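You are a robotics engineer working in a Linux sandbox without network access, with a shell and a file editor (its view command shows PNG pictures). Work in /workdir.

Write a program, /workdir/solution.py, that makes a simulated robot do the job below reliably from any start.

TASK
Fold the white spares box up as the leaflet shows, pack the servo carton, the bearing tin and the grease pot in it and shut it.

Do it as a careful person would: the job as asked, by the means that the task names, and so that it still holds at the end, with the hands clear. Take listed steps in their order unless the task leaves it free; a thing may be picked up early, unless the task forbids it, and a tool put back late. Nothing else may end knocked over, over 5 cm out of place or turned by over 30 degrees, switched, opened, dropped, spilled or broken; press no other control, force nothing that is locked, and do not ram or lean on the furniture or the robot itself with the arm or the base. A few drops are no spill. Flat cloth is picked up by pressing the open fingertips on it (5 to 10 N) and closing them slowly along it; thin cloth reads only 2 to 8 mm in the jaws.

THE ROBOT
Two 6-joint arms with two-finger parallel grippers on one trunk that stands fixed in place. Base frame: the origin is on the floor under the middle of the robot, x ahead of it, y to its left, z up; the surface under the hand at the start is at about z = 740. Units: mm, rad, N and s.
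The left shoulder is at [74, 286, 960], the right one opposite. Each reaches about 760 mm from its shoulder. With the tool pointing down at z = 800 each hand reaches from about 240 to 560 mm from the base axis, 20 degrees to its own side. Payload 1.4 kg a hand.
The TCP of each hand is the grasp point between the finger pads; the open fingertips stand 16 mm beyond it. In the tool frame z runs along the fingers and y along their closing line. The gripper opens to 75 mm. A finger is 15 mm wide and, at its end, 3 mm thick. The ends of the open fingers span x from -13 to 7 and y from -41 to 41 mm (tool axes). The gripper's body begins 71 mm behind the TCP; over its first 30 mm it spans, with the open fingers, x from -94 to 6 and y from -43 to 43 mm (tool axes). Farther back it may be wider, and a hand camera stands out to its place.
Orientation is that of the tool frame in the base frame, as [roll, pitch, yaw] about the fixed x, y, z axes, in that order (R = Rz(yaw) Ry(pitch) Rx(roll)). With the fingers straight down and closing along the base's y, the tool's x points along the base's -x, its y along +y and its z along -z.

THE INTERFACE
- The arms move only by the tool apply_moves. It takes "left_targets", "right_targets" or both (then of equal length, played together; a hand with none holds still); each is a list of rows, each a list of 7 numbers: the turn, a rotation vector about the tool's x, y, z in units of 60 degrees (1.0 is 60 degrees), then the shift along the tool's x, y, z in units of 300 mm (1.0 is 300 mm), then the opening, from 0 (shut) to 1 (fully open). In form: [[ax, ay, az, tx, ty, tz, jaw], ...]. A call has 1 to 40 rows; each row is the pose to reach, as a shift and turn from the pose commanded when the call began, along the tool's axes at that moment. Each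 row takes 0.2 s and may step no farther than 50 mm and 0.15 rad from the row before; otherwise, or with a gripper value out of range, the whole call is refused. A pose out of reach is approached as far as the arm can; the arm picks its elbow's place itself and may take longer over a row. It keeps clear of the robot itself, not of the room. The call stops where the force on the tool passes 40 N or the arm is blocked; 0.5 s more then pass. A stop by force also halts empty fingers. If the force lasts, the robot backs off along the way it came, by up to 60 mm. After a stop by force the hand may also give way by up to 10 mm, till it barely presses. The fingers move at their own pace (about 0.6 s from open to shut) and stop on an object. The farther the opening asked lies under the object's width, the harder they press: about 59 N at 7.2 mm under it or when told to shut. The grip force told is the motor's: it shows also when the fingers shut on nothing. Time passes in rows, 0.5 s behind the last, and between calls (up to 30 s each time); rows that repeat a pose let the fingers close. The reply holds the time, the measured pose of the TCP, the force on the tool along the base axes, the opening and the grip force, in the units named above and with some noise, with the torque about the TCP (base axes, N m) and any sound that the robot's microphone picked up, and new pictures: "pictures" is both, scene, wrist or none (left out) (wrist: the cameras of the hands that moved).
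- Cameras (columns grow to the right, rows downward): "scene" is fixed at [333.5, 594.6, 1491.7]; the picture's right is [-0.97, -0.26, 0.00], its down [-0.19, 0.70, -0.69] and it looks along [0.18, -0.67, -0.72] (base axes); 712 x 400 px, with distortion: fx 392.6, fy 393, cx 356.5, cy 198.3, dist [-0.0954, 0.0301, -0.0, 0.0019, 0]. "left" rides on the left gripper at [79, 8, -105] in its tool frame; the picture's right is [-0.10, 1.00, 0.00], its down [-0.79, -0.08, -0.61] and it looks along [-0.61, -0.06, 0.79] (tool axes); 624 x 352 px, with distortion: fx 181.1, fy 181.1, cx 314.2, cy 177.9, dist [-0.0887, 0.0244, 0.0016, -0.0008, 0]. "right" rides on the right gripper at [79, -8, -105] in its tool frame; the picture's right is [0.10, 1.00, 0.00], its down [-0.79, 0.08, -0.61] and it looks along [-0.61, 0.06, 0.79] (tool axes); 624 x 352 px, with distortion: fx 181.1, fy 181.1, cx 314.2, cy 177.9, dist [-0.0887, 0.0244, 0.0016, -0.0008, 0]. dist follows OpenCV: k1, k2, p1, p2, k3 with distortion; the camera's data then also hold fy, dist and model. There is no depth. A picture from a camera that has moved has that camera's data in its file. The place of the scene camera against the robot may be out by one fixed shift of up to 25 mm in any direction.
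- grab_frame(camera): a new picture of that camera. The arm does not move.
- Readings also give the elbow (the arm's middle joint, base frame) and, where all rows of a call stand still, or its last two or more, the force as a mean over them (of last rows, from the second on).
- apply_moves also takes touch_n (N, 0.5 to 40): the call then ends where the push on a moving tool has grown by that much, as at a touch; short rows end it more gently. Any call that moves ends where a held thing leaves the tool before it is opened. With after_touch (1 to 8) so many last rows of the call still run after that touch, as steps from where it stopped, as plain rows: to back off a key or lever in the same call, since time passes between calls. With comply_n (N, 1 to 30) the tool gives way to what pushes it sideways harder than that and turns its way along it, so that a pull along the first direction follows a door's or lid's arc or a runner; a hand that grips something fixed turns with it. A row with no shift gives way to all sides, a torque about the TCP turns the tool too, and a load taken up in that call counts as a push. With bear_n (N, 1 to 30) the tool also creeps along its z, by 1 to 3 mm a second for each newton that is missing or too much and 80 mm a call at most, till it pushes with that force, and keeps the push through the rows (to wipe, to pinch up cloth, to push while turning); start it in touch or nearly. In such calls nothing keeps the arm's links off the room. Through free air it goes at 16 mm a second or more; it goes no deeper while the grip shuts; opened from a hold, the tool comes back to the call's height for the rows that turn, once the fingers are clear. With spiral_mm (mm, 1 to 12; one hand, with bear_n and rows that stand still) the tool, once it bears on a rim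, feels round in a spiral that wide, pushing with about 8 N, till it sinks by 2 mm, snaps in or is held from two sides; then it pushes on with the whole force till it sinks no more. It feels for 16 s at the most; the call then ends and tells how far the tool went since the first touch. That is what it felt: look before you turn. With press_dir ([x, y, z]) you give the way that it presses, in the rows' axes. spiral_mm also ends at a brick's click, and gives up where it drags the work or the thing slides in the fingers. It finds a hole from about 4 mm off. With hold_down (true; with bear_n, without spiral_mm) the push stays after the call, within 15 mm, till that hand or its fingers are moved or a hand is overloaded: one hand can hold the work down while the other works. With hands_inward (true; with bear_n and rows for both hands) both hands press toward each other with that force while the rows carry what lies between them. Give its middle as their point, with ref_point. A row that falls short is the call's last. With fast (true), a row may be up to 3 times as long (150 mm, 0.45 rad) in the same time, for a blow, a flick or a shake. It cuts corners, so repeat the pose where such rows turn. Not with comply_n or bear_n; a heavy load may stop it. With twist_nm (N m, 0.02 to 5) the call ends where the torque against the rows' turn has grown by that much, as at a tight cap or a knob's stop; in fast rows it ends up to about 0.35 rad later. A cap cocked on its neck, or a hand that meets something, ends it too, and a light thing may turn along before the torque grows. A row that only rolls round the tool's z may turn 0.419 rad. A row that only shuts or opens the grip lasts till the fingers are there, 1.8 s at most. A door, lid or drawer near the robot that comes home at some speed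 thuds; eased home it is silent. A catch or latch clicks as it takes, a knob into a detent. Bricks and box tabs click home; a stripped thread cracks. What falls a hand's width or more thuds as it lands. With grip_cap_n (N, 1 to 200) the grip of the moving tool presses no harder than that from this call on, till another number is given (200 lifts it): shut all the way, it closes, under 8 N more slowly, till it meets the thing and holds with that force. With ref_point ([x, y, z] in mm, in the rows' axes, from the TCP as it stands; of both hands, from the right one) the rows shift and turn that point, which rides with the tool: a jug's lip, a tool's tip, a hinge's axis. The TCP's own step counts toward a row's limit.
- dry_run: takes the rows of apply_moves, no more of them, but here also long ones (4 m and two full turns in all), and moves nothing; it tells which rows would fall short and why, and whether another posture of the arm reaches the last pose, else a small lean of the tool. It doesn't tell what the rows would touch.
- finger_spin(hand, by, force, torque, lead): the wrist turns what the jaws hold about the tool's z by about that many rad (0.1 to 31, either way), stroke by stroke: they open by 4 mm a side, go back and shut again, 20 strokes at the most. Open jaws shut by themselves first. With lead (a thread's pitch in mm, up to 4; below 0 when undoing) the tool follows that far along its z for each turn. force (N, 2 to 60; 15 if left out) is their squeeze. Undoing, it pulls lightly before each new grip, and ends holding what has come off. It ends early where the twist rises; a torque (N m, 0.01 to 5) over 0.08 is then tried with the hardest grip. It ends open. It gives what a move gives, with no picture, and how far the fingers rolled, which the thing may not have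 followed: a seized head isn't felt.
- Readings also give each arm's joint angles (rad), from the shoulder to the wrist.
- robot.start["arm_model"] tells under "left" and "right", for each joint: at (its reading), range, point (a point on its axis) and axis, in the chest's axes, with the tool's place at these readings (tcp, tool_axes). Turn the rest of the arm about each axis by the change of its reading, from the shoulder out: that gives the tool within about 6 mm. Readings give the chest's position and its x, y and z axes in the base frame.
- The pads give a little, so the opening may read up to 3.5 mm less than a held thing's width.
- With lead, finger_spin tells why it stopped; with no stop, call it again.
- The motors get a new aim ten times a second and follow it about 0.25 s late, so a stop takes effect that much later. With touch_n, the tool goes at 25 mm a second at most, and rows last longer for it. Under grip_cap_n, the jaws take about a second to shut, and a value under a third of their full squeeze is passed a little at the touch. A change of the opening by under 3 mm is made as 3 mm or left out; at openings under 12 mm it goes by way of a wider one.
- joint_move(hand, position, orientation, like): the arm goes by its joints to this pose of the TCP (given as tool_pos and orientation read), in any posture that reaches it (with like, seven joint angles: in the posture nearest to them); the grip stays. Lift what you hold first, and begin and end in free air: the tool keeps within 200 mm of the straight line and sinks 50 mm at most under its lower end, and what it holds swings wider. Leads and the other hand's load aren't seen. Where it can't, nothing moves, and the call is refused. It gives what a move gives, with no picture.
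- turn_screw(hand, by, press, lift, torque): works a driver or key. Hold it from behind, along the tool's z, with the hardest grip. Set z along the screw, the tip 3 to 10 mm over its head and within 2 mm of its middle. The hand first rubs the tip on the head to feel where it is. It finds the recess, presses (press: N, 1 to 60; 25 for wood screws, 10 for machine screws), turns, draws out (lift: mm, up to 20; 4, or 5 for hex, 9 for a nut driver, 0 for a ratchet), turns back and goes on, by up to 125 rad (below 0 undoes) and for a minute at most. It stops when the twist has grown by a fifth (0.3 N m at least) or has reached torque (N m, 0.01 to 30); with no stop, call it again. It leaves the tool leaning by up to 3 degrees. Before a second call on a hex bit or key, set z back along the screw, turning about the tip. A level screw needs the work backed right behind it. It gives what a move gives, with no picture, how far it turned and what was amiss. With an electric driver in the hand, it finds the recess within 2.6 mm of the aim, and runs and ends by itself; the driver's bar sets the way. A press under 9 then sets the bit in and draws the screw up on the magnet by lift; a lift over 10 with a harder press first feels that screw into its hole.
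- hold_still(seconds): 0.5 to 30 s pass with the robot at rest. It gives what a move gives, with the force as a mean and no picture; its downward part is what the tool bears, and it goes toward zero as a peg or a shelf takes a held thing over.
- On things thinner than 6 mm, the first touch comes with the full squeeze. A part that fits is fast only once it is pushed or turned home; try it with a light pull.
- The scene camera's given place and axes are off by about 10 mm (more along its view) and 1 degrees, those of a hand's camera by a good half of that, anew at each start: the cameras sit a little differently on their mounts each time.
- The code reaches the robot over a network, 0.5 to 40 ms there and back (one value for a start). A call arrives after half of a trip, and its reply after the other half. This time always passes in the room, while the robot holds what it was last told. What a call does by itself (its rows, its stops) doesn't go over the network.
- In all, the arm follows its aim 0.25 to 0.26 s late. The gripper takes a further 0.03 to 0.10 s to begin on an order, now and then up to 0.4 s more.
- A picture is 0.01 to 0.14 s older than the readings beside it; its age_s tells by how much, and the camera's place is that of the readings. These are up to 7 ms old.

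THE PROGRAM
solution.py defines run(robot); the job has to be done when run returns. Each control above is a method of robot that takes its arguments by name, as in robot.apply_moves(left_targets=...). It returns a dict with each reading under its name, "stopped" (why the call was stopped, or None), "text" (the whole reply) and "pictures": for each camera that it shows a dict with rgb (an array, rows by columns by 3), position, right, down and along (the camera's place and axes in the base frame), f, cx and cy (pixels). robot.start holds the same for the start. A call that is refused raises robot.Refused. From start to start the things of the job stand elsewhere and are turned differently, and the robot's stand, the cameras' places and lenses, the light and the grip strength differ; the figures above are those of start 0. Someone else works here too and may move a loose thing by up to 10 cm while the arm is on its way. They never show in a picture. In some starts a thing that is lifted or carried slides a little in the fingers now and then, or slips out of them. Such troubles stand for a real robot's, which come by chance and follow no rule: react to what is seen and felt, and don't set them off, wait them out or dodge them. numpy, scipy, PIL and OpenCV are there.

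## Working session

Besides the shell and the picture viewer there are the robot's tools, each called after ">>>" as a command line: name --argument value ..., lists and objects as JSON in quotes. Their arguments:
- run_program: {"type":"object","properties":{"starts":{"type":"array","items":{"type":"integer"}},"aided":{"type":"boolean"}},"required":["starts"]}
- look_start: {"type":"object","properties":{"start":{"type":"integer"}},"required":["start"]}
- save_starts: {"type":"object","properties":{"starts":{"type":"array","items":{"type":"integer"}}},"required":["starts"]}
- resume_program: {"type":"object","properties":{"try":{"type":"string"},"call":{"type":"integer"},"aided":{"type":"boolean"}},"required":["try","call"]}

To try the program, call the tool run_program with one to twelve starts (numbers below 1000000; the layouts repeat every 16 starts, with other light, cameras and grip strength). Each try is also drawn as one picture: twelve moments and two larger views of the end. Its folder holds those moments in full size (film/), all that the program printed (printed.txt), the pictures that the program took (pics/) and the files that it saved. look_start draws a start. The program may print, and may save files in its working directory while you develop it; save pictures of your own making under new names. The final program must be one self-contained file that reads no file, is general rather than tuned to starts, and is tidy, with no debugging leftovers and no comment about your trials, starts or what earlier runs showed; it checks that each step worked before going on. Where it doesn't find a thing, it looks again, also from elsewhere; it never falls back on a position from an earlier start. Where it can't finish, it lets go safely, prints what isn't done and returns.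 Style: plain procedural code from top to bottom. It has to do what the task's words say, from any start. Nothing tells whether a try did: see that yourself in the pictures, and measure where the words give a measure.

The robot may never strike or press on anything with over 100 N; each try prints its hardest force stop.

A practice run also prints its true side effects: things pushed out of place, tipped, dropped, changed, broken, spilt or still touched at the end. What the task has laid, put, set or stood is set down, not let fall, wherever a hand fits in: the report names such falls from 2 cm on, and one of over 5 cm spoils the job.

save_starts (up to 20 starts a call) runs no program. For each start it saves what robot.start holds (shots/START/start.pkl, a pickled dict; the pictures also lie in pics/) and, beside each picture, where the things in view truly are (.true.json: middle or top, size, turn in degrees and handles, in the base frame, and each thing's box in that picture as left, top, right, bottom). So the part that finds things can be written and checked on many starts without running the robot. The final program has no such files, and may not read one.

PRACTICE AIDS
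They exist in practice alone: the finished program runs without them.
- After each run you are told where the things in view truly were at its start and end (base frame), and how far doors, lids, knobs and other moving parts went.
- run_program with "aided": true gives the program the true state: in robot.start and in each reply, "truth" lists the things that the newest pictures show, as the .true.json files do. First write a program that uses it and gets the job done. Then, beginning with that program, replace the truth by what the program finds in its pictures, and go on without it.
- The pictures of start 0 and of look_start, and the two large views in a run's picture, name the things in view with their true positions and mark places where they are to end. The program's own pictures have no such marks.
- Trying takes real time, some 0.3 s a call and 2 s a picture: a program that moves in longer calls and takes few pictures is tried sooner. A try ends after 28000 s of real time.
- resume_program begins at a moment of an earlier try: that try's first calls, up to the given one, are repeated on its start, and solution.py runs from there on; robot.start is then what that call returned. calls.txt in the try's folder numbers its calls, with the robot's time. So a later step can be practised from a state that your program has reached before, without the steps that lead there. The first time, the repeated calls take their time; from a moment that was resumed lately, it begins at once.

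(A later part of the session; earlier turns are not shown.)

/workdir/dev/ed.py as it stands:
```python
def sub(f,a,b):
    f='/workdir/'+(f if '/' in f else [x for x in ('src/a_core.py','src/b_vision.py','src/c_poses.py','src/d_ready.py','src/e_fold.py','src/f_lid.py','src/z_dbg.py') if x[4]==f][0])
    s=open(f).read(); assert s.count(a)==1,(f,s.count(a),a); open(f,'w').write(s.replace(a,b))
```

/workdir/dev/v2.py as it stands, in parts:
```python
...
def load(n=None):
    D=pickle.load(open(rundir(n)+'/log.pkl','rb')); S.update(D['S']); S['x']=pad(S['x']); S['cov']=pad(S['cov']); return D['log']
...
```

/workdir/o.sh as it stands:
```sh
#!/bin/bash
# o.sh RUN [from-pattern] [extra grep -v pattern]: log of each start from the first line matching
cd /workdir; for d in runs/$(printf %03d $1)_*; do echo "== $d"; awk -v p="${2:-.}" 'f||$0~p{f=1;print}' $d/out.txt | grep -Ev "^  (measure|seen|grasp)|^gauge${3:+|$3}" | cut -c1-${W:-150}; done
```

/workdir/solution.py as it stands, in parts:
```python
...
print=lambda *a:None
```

```bash
cd /workdir
cat dev/v2.py; python - <<'EOF'
import pickle
L=pickle.load(open('runs/051_start3/log.pkl','rb'))['log']
print([(i,e['shot']['camera'][0],round(e['reply'].get('clock',0))) for i,e in enumerate(L) if e['kind']=='snap'][28:48])
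EOF
```

```text
# loads src/*.py into this namespace + helpers for logged runs
import sys,pickle,glob,os,time
import numpy as np,cv2
np.set_printoptions(precision=1,suppress=True,linewidth=170)
for _f in sorted(glob.glob('/workdir/src/[a-y]_*.py')): exec(compile(open(_f).read(),_f,'exec'))
note=lambda *a,**k:None
NAMES={'left side':'side-','right side':'side+','left front ear':'front ear-','right front ear':'front ear+','left back ear':'back ear-','right back ear':'back ear+','front wall':'front','wall top':'top','inner wall':'inner','back wall':'back','lid':'lid','lid flap':'flap','left lid wing':'wing-','right lid wing':'wing+'}
def tangles(tr): return {NAMES[t['name'][17:]]:t['now'] for t in tr or [] if 'now' in t and t['name'][17:] in NAMES}
def tbox(tr):
    for t in tr or []:
        if t['name']=='white spares box': return t['centre'],t['yaw'],t['tilt']
def rundir(n=None):
    ds=sorted(glob.glob('/workdir/runs/*'),key=lambda d:int(os.path.basename(d).split('_')[0]))
    return ds[-1] if n in(None,'-') else [x for x in ds if str(n) in (os.path.basename(x).lstrip('0'),os.path.basename(x).lstrip('0').split('_')[0])][0]
def pad(x):
    if x.shape[0]==STATES: return x.copy()
    if x.ndim==1: return np.r_[x,np.zeros(6)]
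    c=np.eye(STATES); c[:-6,:-6]=x; return c
def load(n=None):
    D=pickle.load(open(rundir(n)+'/log.pkl','rb')); S.update(D['S']); S['x']=pad(S['x']); S['cov']=pad(S['cov']); return D['log']
def shots(L):
    out=[]; last=None; ang={}
    for i,e in enumerate(L):
        if 'reply' in e and 'left_tool_pos' in e['reply']: last=e['reply']
        if 'reply' in e: ang.update(tangles(e['reply'].get('truth')))
        if e['kind']=='snap':
            s=dict(e['shot']); s.update(i=i,k=len(out),tag=e['tag'],x0=pad(e['x']),cov0=pad(e['cov']),truth=e['reply'].get('truth'),ang=dict(ang))
            if 'jaws' not in s: s['joints']={h:read_joints(h,last) for h in HANDS}; s['jaws']={h:last[h+'_opening'] for h in HANDS}
            s['x1']=None
            for f in L[i+1:i+5]:
                if f['kind']=='fit': s['x1']=pad(f['x']); break
                if f['kind']!='snap': break
            out.append(s)
    return out
def dev(s):
    if 'level' not in s: S['x']=s['x0'].copy(); develop(s)
    return s
def draw(s,x=None,z=1,crop=None,gamma=.75,mask=False):
    dev(s); im=(255*(s['rgb']/255.)**gamma).astype(np.uint8)
    if mask: im[cv2.morphologyEx(s['robot'],cv2.MORPH_GRADIENT,np.ones((2,2)))>0]=(0,128,255)
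    im=cv2.resize(im,None,fx=z,fy=z,interpolation=cv2.INTER_CUBIC if z>1 else cv2.INTER_AREA)
    if x is not None:
        v=outline(s,x)
        for p,g in zip(v['pixels'],edge_peaks(s,v,1)[1].max(1,initial=0)>.2): cv2.circle(im,tuple(np.round(((p+.5)*z-.5)*16).astype(int)),12,(0,200,0) if g else (255,0,0),-1,shift=4)
    if crop is not None: im=im[int(crop[1]*z):int(crop[3]*z),int(crop[0]*z):int(crop[2]*z)].copy()
    if s['camera']!='scene': im=im[::-1,::-1].copy()
    cv2.putText(im,'%s %s'%(s.get('k',''),s['tag'] or ''),(4,14),0,.45,(255,255,0),1)
    return im
def sheet(ims,cols,name='a'):
    h=max(i.shape[0] for i in ims); w=max(i.shape[1] for i in ims); rows=-(-len(ims)//cols)
    W=np.zeros((rows*h,cols*w,3),np.uint8)
    for k,i in enumerate(ims): W[k//cols*h:k//cols*h+i.shape[0],k%cols*w:k%cols*w+i.shape[1]]=i
    cv2.imwrite('/workdir/pics/%s.png'%name,W[...,::-1])
def boxcrop(s,w=200,h=170):
    c=project(s,camera_pose(s,s['x0']),box_frame(s['x0'])[0]+[0,0,40]); u=int(np.clip(c[0]-w/2,0,712-w)); v=int(np.clip(c[1]-h/2,0,400-h)); return (u,v,u+w,v+h)
def pic(s,x=None,z=1,mask=False):
    return draw(s,x,2*z,boxcrop(s,312,176),mask=mask) if s['camera']=='scene' else draw(s,x,z,mask=mask)
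if __name__=='__main__':
    L=load(sys.argv[1]); SS=shots(L)
    if len(sys.argv)==2:
        t=None
        for s in SS: print(('| %s: '%s['tag'] if s['tag']!=t else '')+'%d%s'%(s['k'],s['camera'][0]),end=' '); t=s['tag']
        print(); sys.exit()
    sel=[s for part in sys.argv[2].split(',') for s in (eval('SS[%s]'%part) if ':' in part else [SS[int(part)]])]
    opt=sys.argv[3] if len(sys.argv)>3 else ''
    if 's' in opt: sel=[s for s in sel if s['camera']=='scene']
    if 'w' in opt: sel=[s for s in sel if s['camera']!='scene']
    z=1.5 if 'b' in opt else .75
    sheet([pic(s,(s['x1'] if s['x1'] is not None else s['x0']) if 'o' in opt else None,z,'m' in opt) for s in sel],min(len(sel),2 if 'b' in opt else 3))
[(136, 'l', 0), (137, 'r', 0), (144, 'l', 0), (145, 'r', 0), (156, 'l', 0), (157, 'r', 0), (163, 'l', 0), (164, 'r', 0), (170, 'l', 0), (171, 'r', 0), (177, 'l', 0), (178, 'r', 0), (184, 'l', 0), (185, 'r', 0), (191, 'l', 0), (192, 'r', 0), (198, 'l', 0), (199, 'r', 0), (205, 'l', 0), (206, 'r', 0)]
```

```bash
cd /workdir; wc -l src/*.py; cat mk.sh; cat src/a_core.py
```

```text
  401 src/a_core.py
  470 src/b_vision.py
  192 src/c_poses.py
  255 src/d_ready.py
  273 src/e_fold.py
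  226 src/f_lid.py
   89 src/z_dbg.py
 1906 total
#!/bin/bash
# dev build; print() of the job is silenced (goes to out.txt by mishap)
cd /workdir; cat src/[a-z]_*.py > solution.py; echo "print=lambda *a:None" >> solution.py; for a in "$@"; do echo "$a" >> solution.py; done; python -m py_compile solution.py
"""Fold the spares box, pack the three parts and shut it.

Lengths are in mm.  The box frame has its origin on the table under the middle
of the floor panel, y toward the lid and z up.  A hand's pose is the middle of
its fingertips and the tool's axes.
"""
import re

import cv2
import numpy as np
from scipy.ndimage import gaussian_filter1d
from scipy.optimize import least_squares
from scipy.spatial.transform import Rotation

HANDS = ("left", "right")
SIDE = {"left": 1, "right": -1}
TABLE = 740.0
CARD = 3.0
TIP = 16.0
JAW = 75.0
DOWN = np.diag([-1.0, 1.0, -1.0])
UP = np.array([0.0, 0.0, 1.0])
JOINTS = [0, 1, 3, 4, 5, 6]
DEADBAND = np.array([5.0, 12.0, 10.0, 7.0, 6.0, 9.0]) / 1000
STIFFNESS = np.array([76.0, 76.0, 76.0, 10.7, 10.7, 10.0]) * 1000
FLEX = 0.07
MOST_LEAD = 88.0
CELL = 4.0
TABLE_XS, TABLE_YS = np.arange(-260, 1000, CELL), np.arange(-700, 900, CELL)

# Per part: length, width, and the heights between which it has its colour.
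PARTS = {"grease pot": (39, 39, 14, 20), "bearing tin": (48, 48, 13, 19), "servo carton": (56, 42, 0, 21)}

# What the program knows: the robot, the arms' state and the filter's estimate.
S = {}


class Trouble(Exception):
    """A step did not work."""


# ---------------------------------------------------------------- geometry

def vec(*values):
    return np.array(values, float)


def rot(turn):
    return cv2.Rodrigues(np.asarray(turn, float))[0]


def rotvec(matrix):
    return Rotation.from_matrix(matrix).as_rotvec()


def about(axis, degrees):
    return rot(np.eye(3)["xyz".index(axis)] * np.radians(degrees))


def way2(degrees):
    return vec(np.cos(np.radians(degrees)), np.sin(np.radians(degrees)))


def wrap(angle):
    return (angle + np.pi) % (2 * np.pi) - np.pi


def unit(v):
    return v / (np.linalg.norm(v, axis=-1, keepdims=True) + 1e-12)


def blank_panels():
    """The die-cut blank: name -> (parent, point on the crease, outward way, outline)."""
    def strip(half0, y0, half1, y1):
        return [(-half0, y0), (half0, y0), (half1, y1), (-half1, y1)]

    panels = {
        "floor": (None, None, None, strip(91.5, -74.1, 91.5, 74.1)),
        "front": ("floor", (0, -74.1), (0, -1), strip(90.7, -74.1, 90.7, -125)),
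        "top": ("front", (0, -125), (0, -1), strip(88.4, -125, 88.4, -132)),
        "inner": ("top", (0, -132), (0, -1), strip(88.2, -132, 85.3, -180.5)),
        "back": ("floor", (0, 74.1), (0, 1), strip(90.5, 74.1, 90.5, 125.1)),
        "lid": ("back", (0, 125.1), (0, 1), strip(87.2, 125.1, 87.2, 262.6)),
        "flap": ("lid", (0, 262.6), (0, 1), strip(81.3, 262.6, 70, 306)),
    }
    for s, tag in ((-1, "-"), (1, "+")):
        wall = [(91.5, -70.7), (142, -70.7), (142, 70.7), (91.5, 70.7)]
        ear = [(93.6, 70.7), (140, 70.7), (140, 111.5), (131, 129.7), (93.6, 129.7)]
        wing = [(87.2, 131), (100, 136.5), (113.5, 152), (128.5, 179.5), (128.5, 240), (87.2, 257)]
        tab = [(32, -180.5), (67, -180.5), (66, -184), (33, -184)]
        panels["side" + tag] = ("floor", (91.5 * s, 0), (s, 0), [(x * s, y) for x, y in wall])
        for e, end in ((-1, "front"), (1, "back")):
            panels[end + " ear" + tag] = ("side" + tag, (117 * s, 70.7 * e), (0, e),
                                          [(x * s, y * e) for x, y in ear])
        panels["wing" + tag] = ("lid", (87.2 * s, 194), (s, 0), [(x * s, y) for x, y in wing])
        panels["tab" + tag] = ("inner", None, None, [(x * s, y) for x, y in tab])
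    for name, (parent, point, way, outline) in panels.items():
        outline = np.array(outline, float)
        if cv2.contourArea(outline.astype(np.float32), oriented=True) < 0:
            outline = outline[::-1]
        panels[name] = (parent, point, way, outline)
    return panels


PANELS = blank_panels()
CREASES = [name for name in PANELS if PANELS[name][1] is not None]

# Places in the filter's state.  An arm has joint offsets, joint sag, its camera's mount and a fresh error per picture.
ARM = {"left": 0, "right": 18}
SCENE, BOX, FOLD = 36, 42, 48
SHAKE = {"left": FOLD + len(CREASES), "right": FOLD + len(CREASES) + 6}
STATES = SHAKE["right"] + 6
PLACE = [BOX, BOX + 1, BOX + 5]


def box_frame(x=None):
    x = S["x"] if x is None else x
    return x[BOX:BOX + 3] + UP * TABLE, rot([x[BOX + 3], x[BOX + 4], 0]) @ rot(UP * x[BOX + 5])


def fold(name):
    return float(np.degrees(S["x"][FOLD + CREASES.index(name)]))


def panel_frames(x):
    """Per panel (origin, axes) that take the flat blank's coordinates to the base frame."""
    origin, axes = box_frame(x)
    frames = {"floor": (origin + axes[:, 2] * CARD / 2, axes)}
    for name, (parent, point, way, _) in PANELS.items():
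        if parent is not None:
            origin, axes = frames[parent]
            if point is not None:
                turn = rot(np.cross(vec(*way, 0), UP) * x[FOLD + CREASES.index(name)])
                pivot = vec(*point, 0)
                origin, axes = origin + axes @ (pivot - turn @ pivot), axes @ turn
            frames[name] = (origin, axes)
    return frames


# -------------------------------------------------------------- kinematics

def forward(hand, q):
    """Fingertip place, tool axes, and each joint's axis and point."""
    model = S["model"][hand]
    turn, shift, axes, points = np.eye(3), np.zeros(3), [], []
    for axis, point, angle in zip(model["axes"], model["points"], q - model["at"]):
        axes.append(turn @ axis)
        points.append(turn @ point + shift)
        step = rot(axis * angle)
        shift = shift + turn @ (point - step @ point)
        turn = turn @ step
    return turn @ model["tip"] + shift, turn @ model["tool"], np.array(axes), np.array(points)


def inverse(hand, tip, tool, q):
    """Joint angles for a pose, and by how much (mm) they miss it within the joints' range."""
    low, high = S["model"][hand]["range"].T
    for _ in range(40):
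        now, axes_now, axes, points = forward(hand, q)
        error = np.r_[tip - now, 150 * rotvec(tool @ axes_now.T)]
        if np.abs(error).max() < 0.02:
            break
        jac = np.vstack([np.cross(axes, now - points).T, 150 * axes.T])
        step = np.linalg.solve(jac.T @ jac + 10 * np.eye(6), jac.T @ error)
        q = np.clip(q + step * min(1.0, 0.3 / np.abs(step).max()), low, high)
    return q, float(np.linalg.norm(error))


def sag_levers(hand, q):
    """How the hand's weight loads each joint, in dm about its usual lever."""
    tip, tool, axes, points = forward(hand, q)
    levers = np.cross(axes, tip + tool @ vec(-40, 0, -110) - points)[:, 2]
    return (levers - vec(0, -400, -280, 0, 0, 0)) / 100


def true_joints(hand, q, x=None):
    x = S["x"] if x is None else x
    k = ARM[hand]
    return q + x[k:k + 6] + x[k + 6:k + 12] * sag_levers(hand, q)


def motor_joints(hand, tip, tool, q):
    """The readings at which the hand truly has this pose, and how far (mm) it falls short."""
    miss = 0.0
    for _ in range(2):
        off_tip, off_tool = forward(hand, true_joints(hand, q))[:2]
        read_tip, read_tool = forward(hand, q)[:2]
        q, miss = inverse(hand, tip + read_tip - off_tip, read_tool @ off_tool.T @ tool, q)
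    off = true_joints(hand, q) - q
    for _ in range(2):
        now, axes_now, axes, points = forward(hand, q + off)
        jac = np.vstack([np.cross(axes, now - points).T, 150 * axes.T])
        error = np.r_[tip - now, 150 * rotvec(tool @ axes_now.T)]
        if miss < 1:
            q = q + np.linalg.solve(jac.T @ jac + 10 * np.eye(6), jac.T @ error)
    return q, miss


def read_pose(hand, reply):
    tool = Rotation.from_euler("xyz", reply[hand + "_orientation"]).as_matrix()
    return np.array(reply[hand + "_tool_pos"]) + tool[:, 2] * TIP, tool


def read_joints(hand, reply=None):
    reply = reply or S["reply"]
    rough = np.array(reply[hand + "_joint angles"])[JOINTS]
    fine, miss = inverse(hand, *read_pose(hand, reply), rough)
    return fine if miss < 1 and np.abs(fine - rough).max() < 0.02 else rough


def wrench(load):
    """A force, or a force and a moment (N mm), as six numbers."""
    return np.r_[load, np.zeros(6 - len(load))]


def wind_up(hand, q, load):
    """How far the motors' aims must lie ahead for the fingertips to exert a load."""
    tip, _, axes, points = forward(hand, q)
    return np.hstack([np.cross(axes, tip - points), axes]) @ wrench(load) / STIFFNESS


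def hand_pose(hand):
    """Where the hand truly is."""
    q = read_joints(hand)
    return forward(hand, true_joints(hand, q) - FLEX * wind_up(hand, q, S["push"][hand]))[:2]


def aimed_pose(hand):
    """Where the hand was last sent."""
    return (*forward(hand, true_joints(hand, S["aim"][hand]))[:2], S["jaw"][hand], wrench(S["push"][hand]))


def begin(robot):
    start = robot.start
    S.update(robot=robot, reply=start, model={}, aim={}, sent={}, jaw={}, drift={}, push={}, mount={}, white={},
             parts={}, adrift=set(), clicks=0, presses=0)
    for hand in HANDS:
        model, chest = start["arm_model"][hand], np.array(start["chest position"])
        tool = Rotation.from_matrix(np.array(model["tool_axes"]).T).as_matrix()
        S["model"][hand] = {
            "at": np.array(model["at"])[JOINTS], "axes": unit(np.array(model["axis"])[JOINTS]),
            "points": np.array(model["point"])[JOINTS] + chest, "tool": tool,
            "tip": np.array(model["tcp"]) + chest + tool[:, 2] * TIP,
            "range": np.array(model["range"])[JOINTS] + vec(0.09, -0.09)}
        S["aim"][hand] = read_joints(hand)
        S["sent"][hand] = read_pose(hand, start)
        S["jaw"][hand] = start[hand + "_opening"]
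        S["drift"][hand] = np.zeros(6)
        S["push"][hand] = np.zeros(3)
    arm = [0.03, 0.04, 0.04, 0.06, 0.04, 0.03, 1e-5, 0.006, 0.006, 0.01, 0.01, 0.005, 6, 4, 7, 0.01, 0.01, 0.01]
    spread = arm + arm + [20] * 3 + [0.02] * 3 + [40, 40, 0.2, 0.001, 0.001, 3] + [0.004] * len(CREASES) + [1] * 12
    S["x"], S["cov"] = np.zeros(STATES), np.diag(np.square(spread))


# ------------------------------------------------------------------ motion
# A pose is (fingertips' middle, tool axes, jaw opening, force that the tips exert).

def tool_axes(heading, lean=(0, 0)):
    """Fingers down, the hand's bulk toward heading (degrees), the tips swung toward lean (degrees)."""
    return rot(np.cross(-UP, np.radians(vec(*lean, 0)))) @ about("z", heading) @ DOWN


def home_joints(hand, tip):
    """A posture from which the usual solution for a pose is found."""
    out = tip - S["model"][hand]["points"][0]
    return vec(np.arctan2(out[1], out[0]) * S["model"][hand]["axes"][0][2], 0.8, 1.3, 0.9, 1.57, 0)


def reachable(hand, pose):
    """The pose, leaned outward as little as the arm needs to get there."""
    tip, tool = pose[:2]
    out = unit((tip - S["model"][hand]["points"][0]) * vec(1, 1, 0))
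    for lean in range(0, 66, 2):
        leaned = rot(np.cross(-UP, out) * np.radians(lean)) @ tool
        q, miss = motor_joints(hand, tip, leaned, home_joints(hand, tip))
        if miss < 1 and q[2] > 0.58 and q[3] < S["model"][hand]["range"][3, 1] - 0.04:
            return (tip, leaned, *pose[2:])
    raise Trouble("the %s hand does not reach %s" % (hand, np.round(tip)))


def joints_for(hand, pose, q):
    q, miss = motor_joints(hand, pose[0], pose[1], q)
    if miss > 3:
        raise Trouble("the %s hand does not reach %s" % (hand, np.round(pose[0])))
    return q


def toward(start, goal):
    """The pose, or as much of the way to it as one row may go."""
    shift, turn = goal[0] - start[0], rotvec(start[1].T @ goal[1])
    share = 1 / max(1.0, np.linalg.norm(shift) / 47, np.linalg.norm(turn) / 0.145)
    return start[0] + share * shift, start[1] @ rot(share * turn)


def row(sent, pose, jaw):
    (tip0, tool0), (tip, tool) = sent, pose
    shift = tool0.T @ (tip - tool[:, 2] * TIP - tip0 + tool0[:, 2] * TIP) / 300
    turn = rotvec(tool0.T @ tool) / (np.pi / 3)
    return [float(v) for v in (*turn, *shift, np.clip(jaw / JAW, 0, 1))]


def resync(hand):
    """After a move fell short: make the commanded pose a known one again."""
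    tip, tool = read_pose(hand, S["reply"])
    try:
        S["reply"] = S["robot"].joint_move(
            hand=hand, position=[float(v) for v in tip - tool[:, 2] * TIP],
            orientation=[float(v) for v in Rotation.from_matrix(tool).as_euler("xyz")])
        S["adrift"].discard(hand)
    except S["robot"].Refused:
        S["adrift"].add(hand)
    S["sent"][hand], S["aim"][hand] = (tip, tool), read_joints(hand)
    S["drift"][hand], S["push"][hand] = np.zeros(6), np.zeros(3)


def play(tracks, slips=3, **options):
    """Run rows of (joints, jaw, force), leading the soft and sticky joints by what they need."""
    steps = {}
    for hand, track in tracks.items():
        before, pose, drift, steps[hand] = S["aim"][hand], S["sent"][hand], S["drift"][hand], []
        for q, jaw, force in track:
            drift = np.clip(drift + (q - before) / (0.25 * DEADBAND), -1, 1)
            lead = drift * DEADBAND + (1 + FLEX) * wind_up(hand, q, force)
            before, pose = q, toward(pose, forward(hand, q + lead))
            steps[hand].append((pose, jaw, q, drift, force))
    for first in range(0, max(map(len, steps.values())), 40):
        batch = {hand: steps[hand][first:first + 40] for hand in steps}
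        rows = {hand + "_targets": [row(S["sent"][hand], pose, jaw) for pose, jaw, *_ in batch[hand]]
                for hand in steps}
        reply = S["reply"] = S["robot"].apply_moves(**rows, **options)
        for hand in steps:
            S["sent"][hand], S["jaw"][hand], S["aim"][hand], S["drift"][hand], S["push"][hand] = batch[hand][-1]
        S["clicks"] += str(reply.get("heard")).count("click")
        note("move", reply)  #D
        short = [str(value) for key, value in reply.items() if "out of reach" in key]
        if reply["stopped"] or short:
            held = {hand: (S["aim"][hand], S["jaw"][hand], S["push"][hand]) for hand in HANDS}
            for hand in HANDS if reply["stopped"] else steps:
                resync(hand)
            slipped = re.search(r"row (\d+).*left the tool", reply["stopped"] or "")
            if not slipped or not slips:
                raise Trouble("a move ended early: %s" % (reply["stopped"] or short[0]))
            return play(resumed(tracks, first + int(slipped[1]) - 1, held), slips - 1)


def resumed(tracks, index, held):
    """Tracks that go on from a row after a stop has made both arms go slack."""
    count = max(map(len, tracks.values()))
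    index, rest = min(index, count - 1), {}
    for hand in HANDS:
        track = tracks.get(hand, [held[hand]] * count)[index:]
        (q, jaw, force), start = track[0], S["aim"][hand]
        rest[hand] = [(start + f * (q - start), jaw, f * force) for f in np.linspace(0, 1, 9)[1:-1]] + track
    return rest


def move(paths, step=30.0, rest=0, **options):
    """Take each hand in straight lines through its poses, at most step mm to a row and slowly onto the table."""
    now = {hand: aimed_pose(hand) for hand in paths}
    tracks = {hand: [(S["aim"][hand],)] for hand in paths}
    for i in range(max(map(len, paths.values()))):
        goal = {hand: path[min(i, len(path) - 1)] for hand, path in paths.items()}
        goal = {hand: (*reachable(hand, pose)[:3], wrench(pose[3])) for hand, pose in goal.items()}
        turns = {hand: rotvec(now[hand][1].T @ goal[hand][1]) for hand in paths}
        shares, rows = np.linspace(0, 1, 41), np.full(40, 1e-3)
        for hand in paths:
            shift, turn = np.linalg.norm(goal[hand][0] - now[hand][0]), np.linalg.norm(turns[hand])
            change = goal[hand][3] - now[hand][3]
            push = np.linalg.norm(change[:3]) + np.linalg.norm(change[3:]) / 200
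            count = max(shift / step, shift / 40 + turn / 1.5 + push / 3.5, turn / 0.11 + push / 3.5, turn * 60 / step)
            heights = np.linspace(*(pose[0][2] - TABLE + 6 * pose[3][2] for pose in (now[hand], goal[hand])), 41)
            rows = np.maximum(rows, np.maximum(count / 40, -np.diff(np.clip(heights, -7, 15)) / 4))
        rows = np.r_[0, np.cumsum(rows)]
        for hand in paths:
            for f in np.interp(np.linspace(0, rows[-1], int(np.ceil(rows[-1] - 1e-6)) + 1)[1:], rows, shares):
                tip, jaw, force = (now[hand][k] + f * (goal[hand][k] - now[hand][k]) for k in (0, 2, 3))
                q = joints_for(hand, (tip, now[hand][1] @ rot(f * turns[hand])), tracks[hand][-1][0])
                lead = np.linalg.norm(forward(hand, q + wind_up(hand, q, force))[0] - forward(hand, q)[0])
                tracks[hand].append((q, jaw, force * MOST_LEAD / max(lead, MOST_LEAD)))
        now = goal
    play({hand: track[1:] + track[-1:] * rest for hand, track in tracks.items()}, **options)


def travel(paths):
    """Take each hand through its poses in free air, by its joints."""
    tracks = {}
    for hand, path in paths.items():
        q, jaw, tracks[hand] = S["aim"][hand], S["jaw"][hand], []
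        for pose in path:
            goal = joints_for(hand, reachable(hand, pose), home_joints(hand, pose[0]))
            shares = np.linspace(0, 1, 41)
            way = [forward(hand, q + f * (goal - q))[:2] for f in shares]
            rows = np.cumsum([0] + [max(np.linalg.norm(b[0] - a[0]) / 38, np.linalg.norm(rotvec(a[1].T @ b[1])) / 0.115)
                                    + 1e-6 for a, b in zip(way, way[1:])])
            for f in np.interp(np.linspace(0, rows[-1], int(np.ceil(rows[-1])) + 1)[1:], rows, shares):
                tracks[hand].append((q + f * (goal - q), jaw + f * (pose[2] - jaw), np.zeros(3)))
            q, jaw = goal, pose[2]
    count = max(map(len, tracks.values()))
    play({hand: track + track[-1:] * (count - len(track)) for hand, track in tracks.items()})
    for hand in S["adrift"] & set(paths):
        resync(hand)
```

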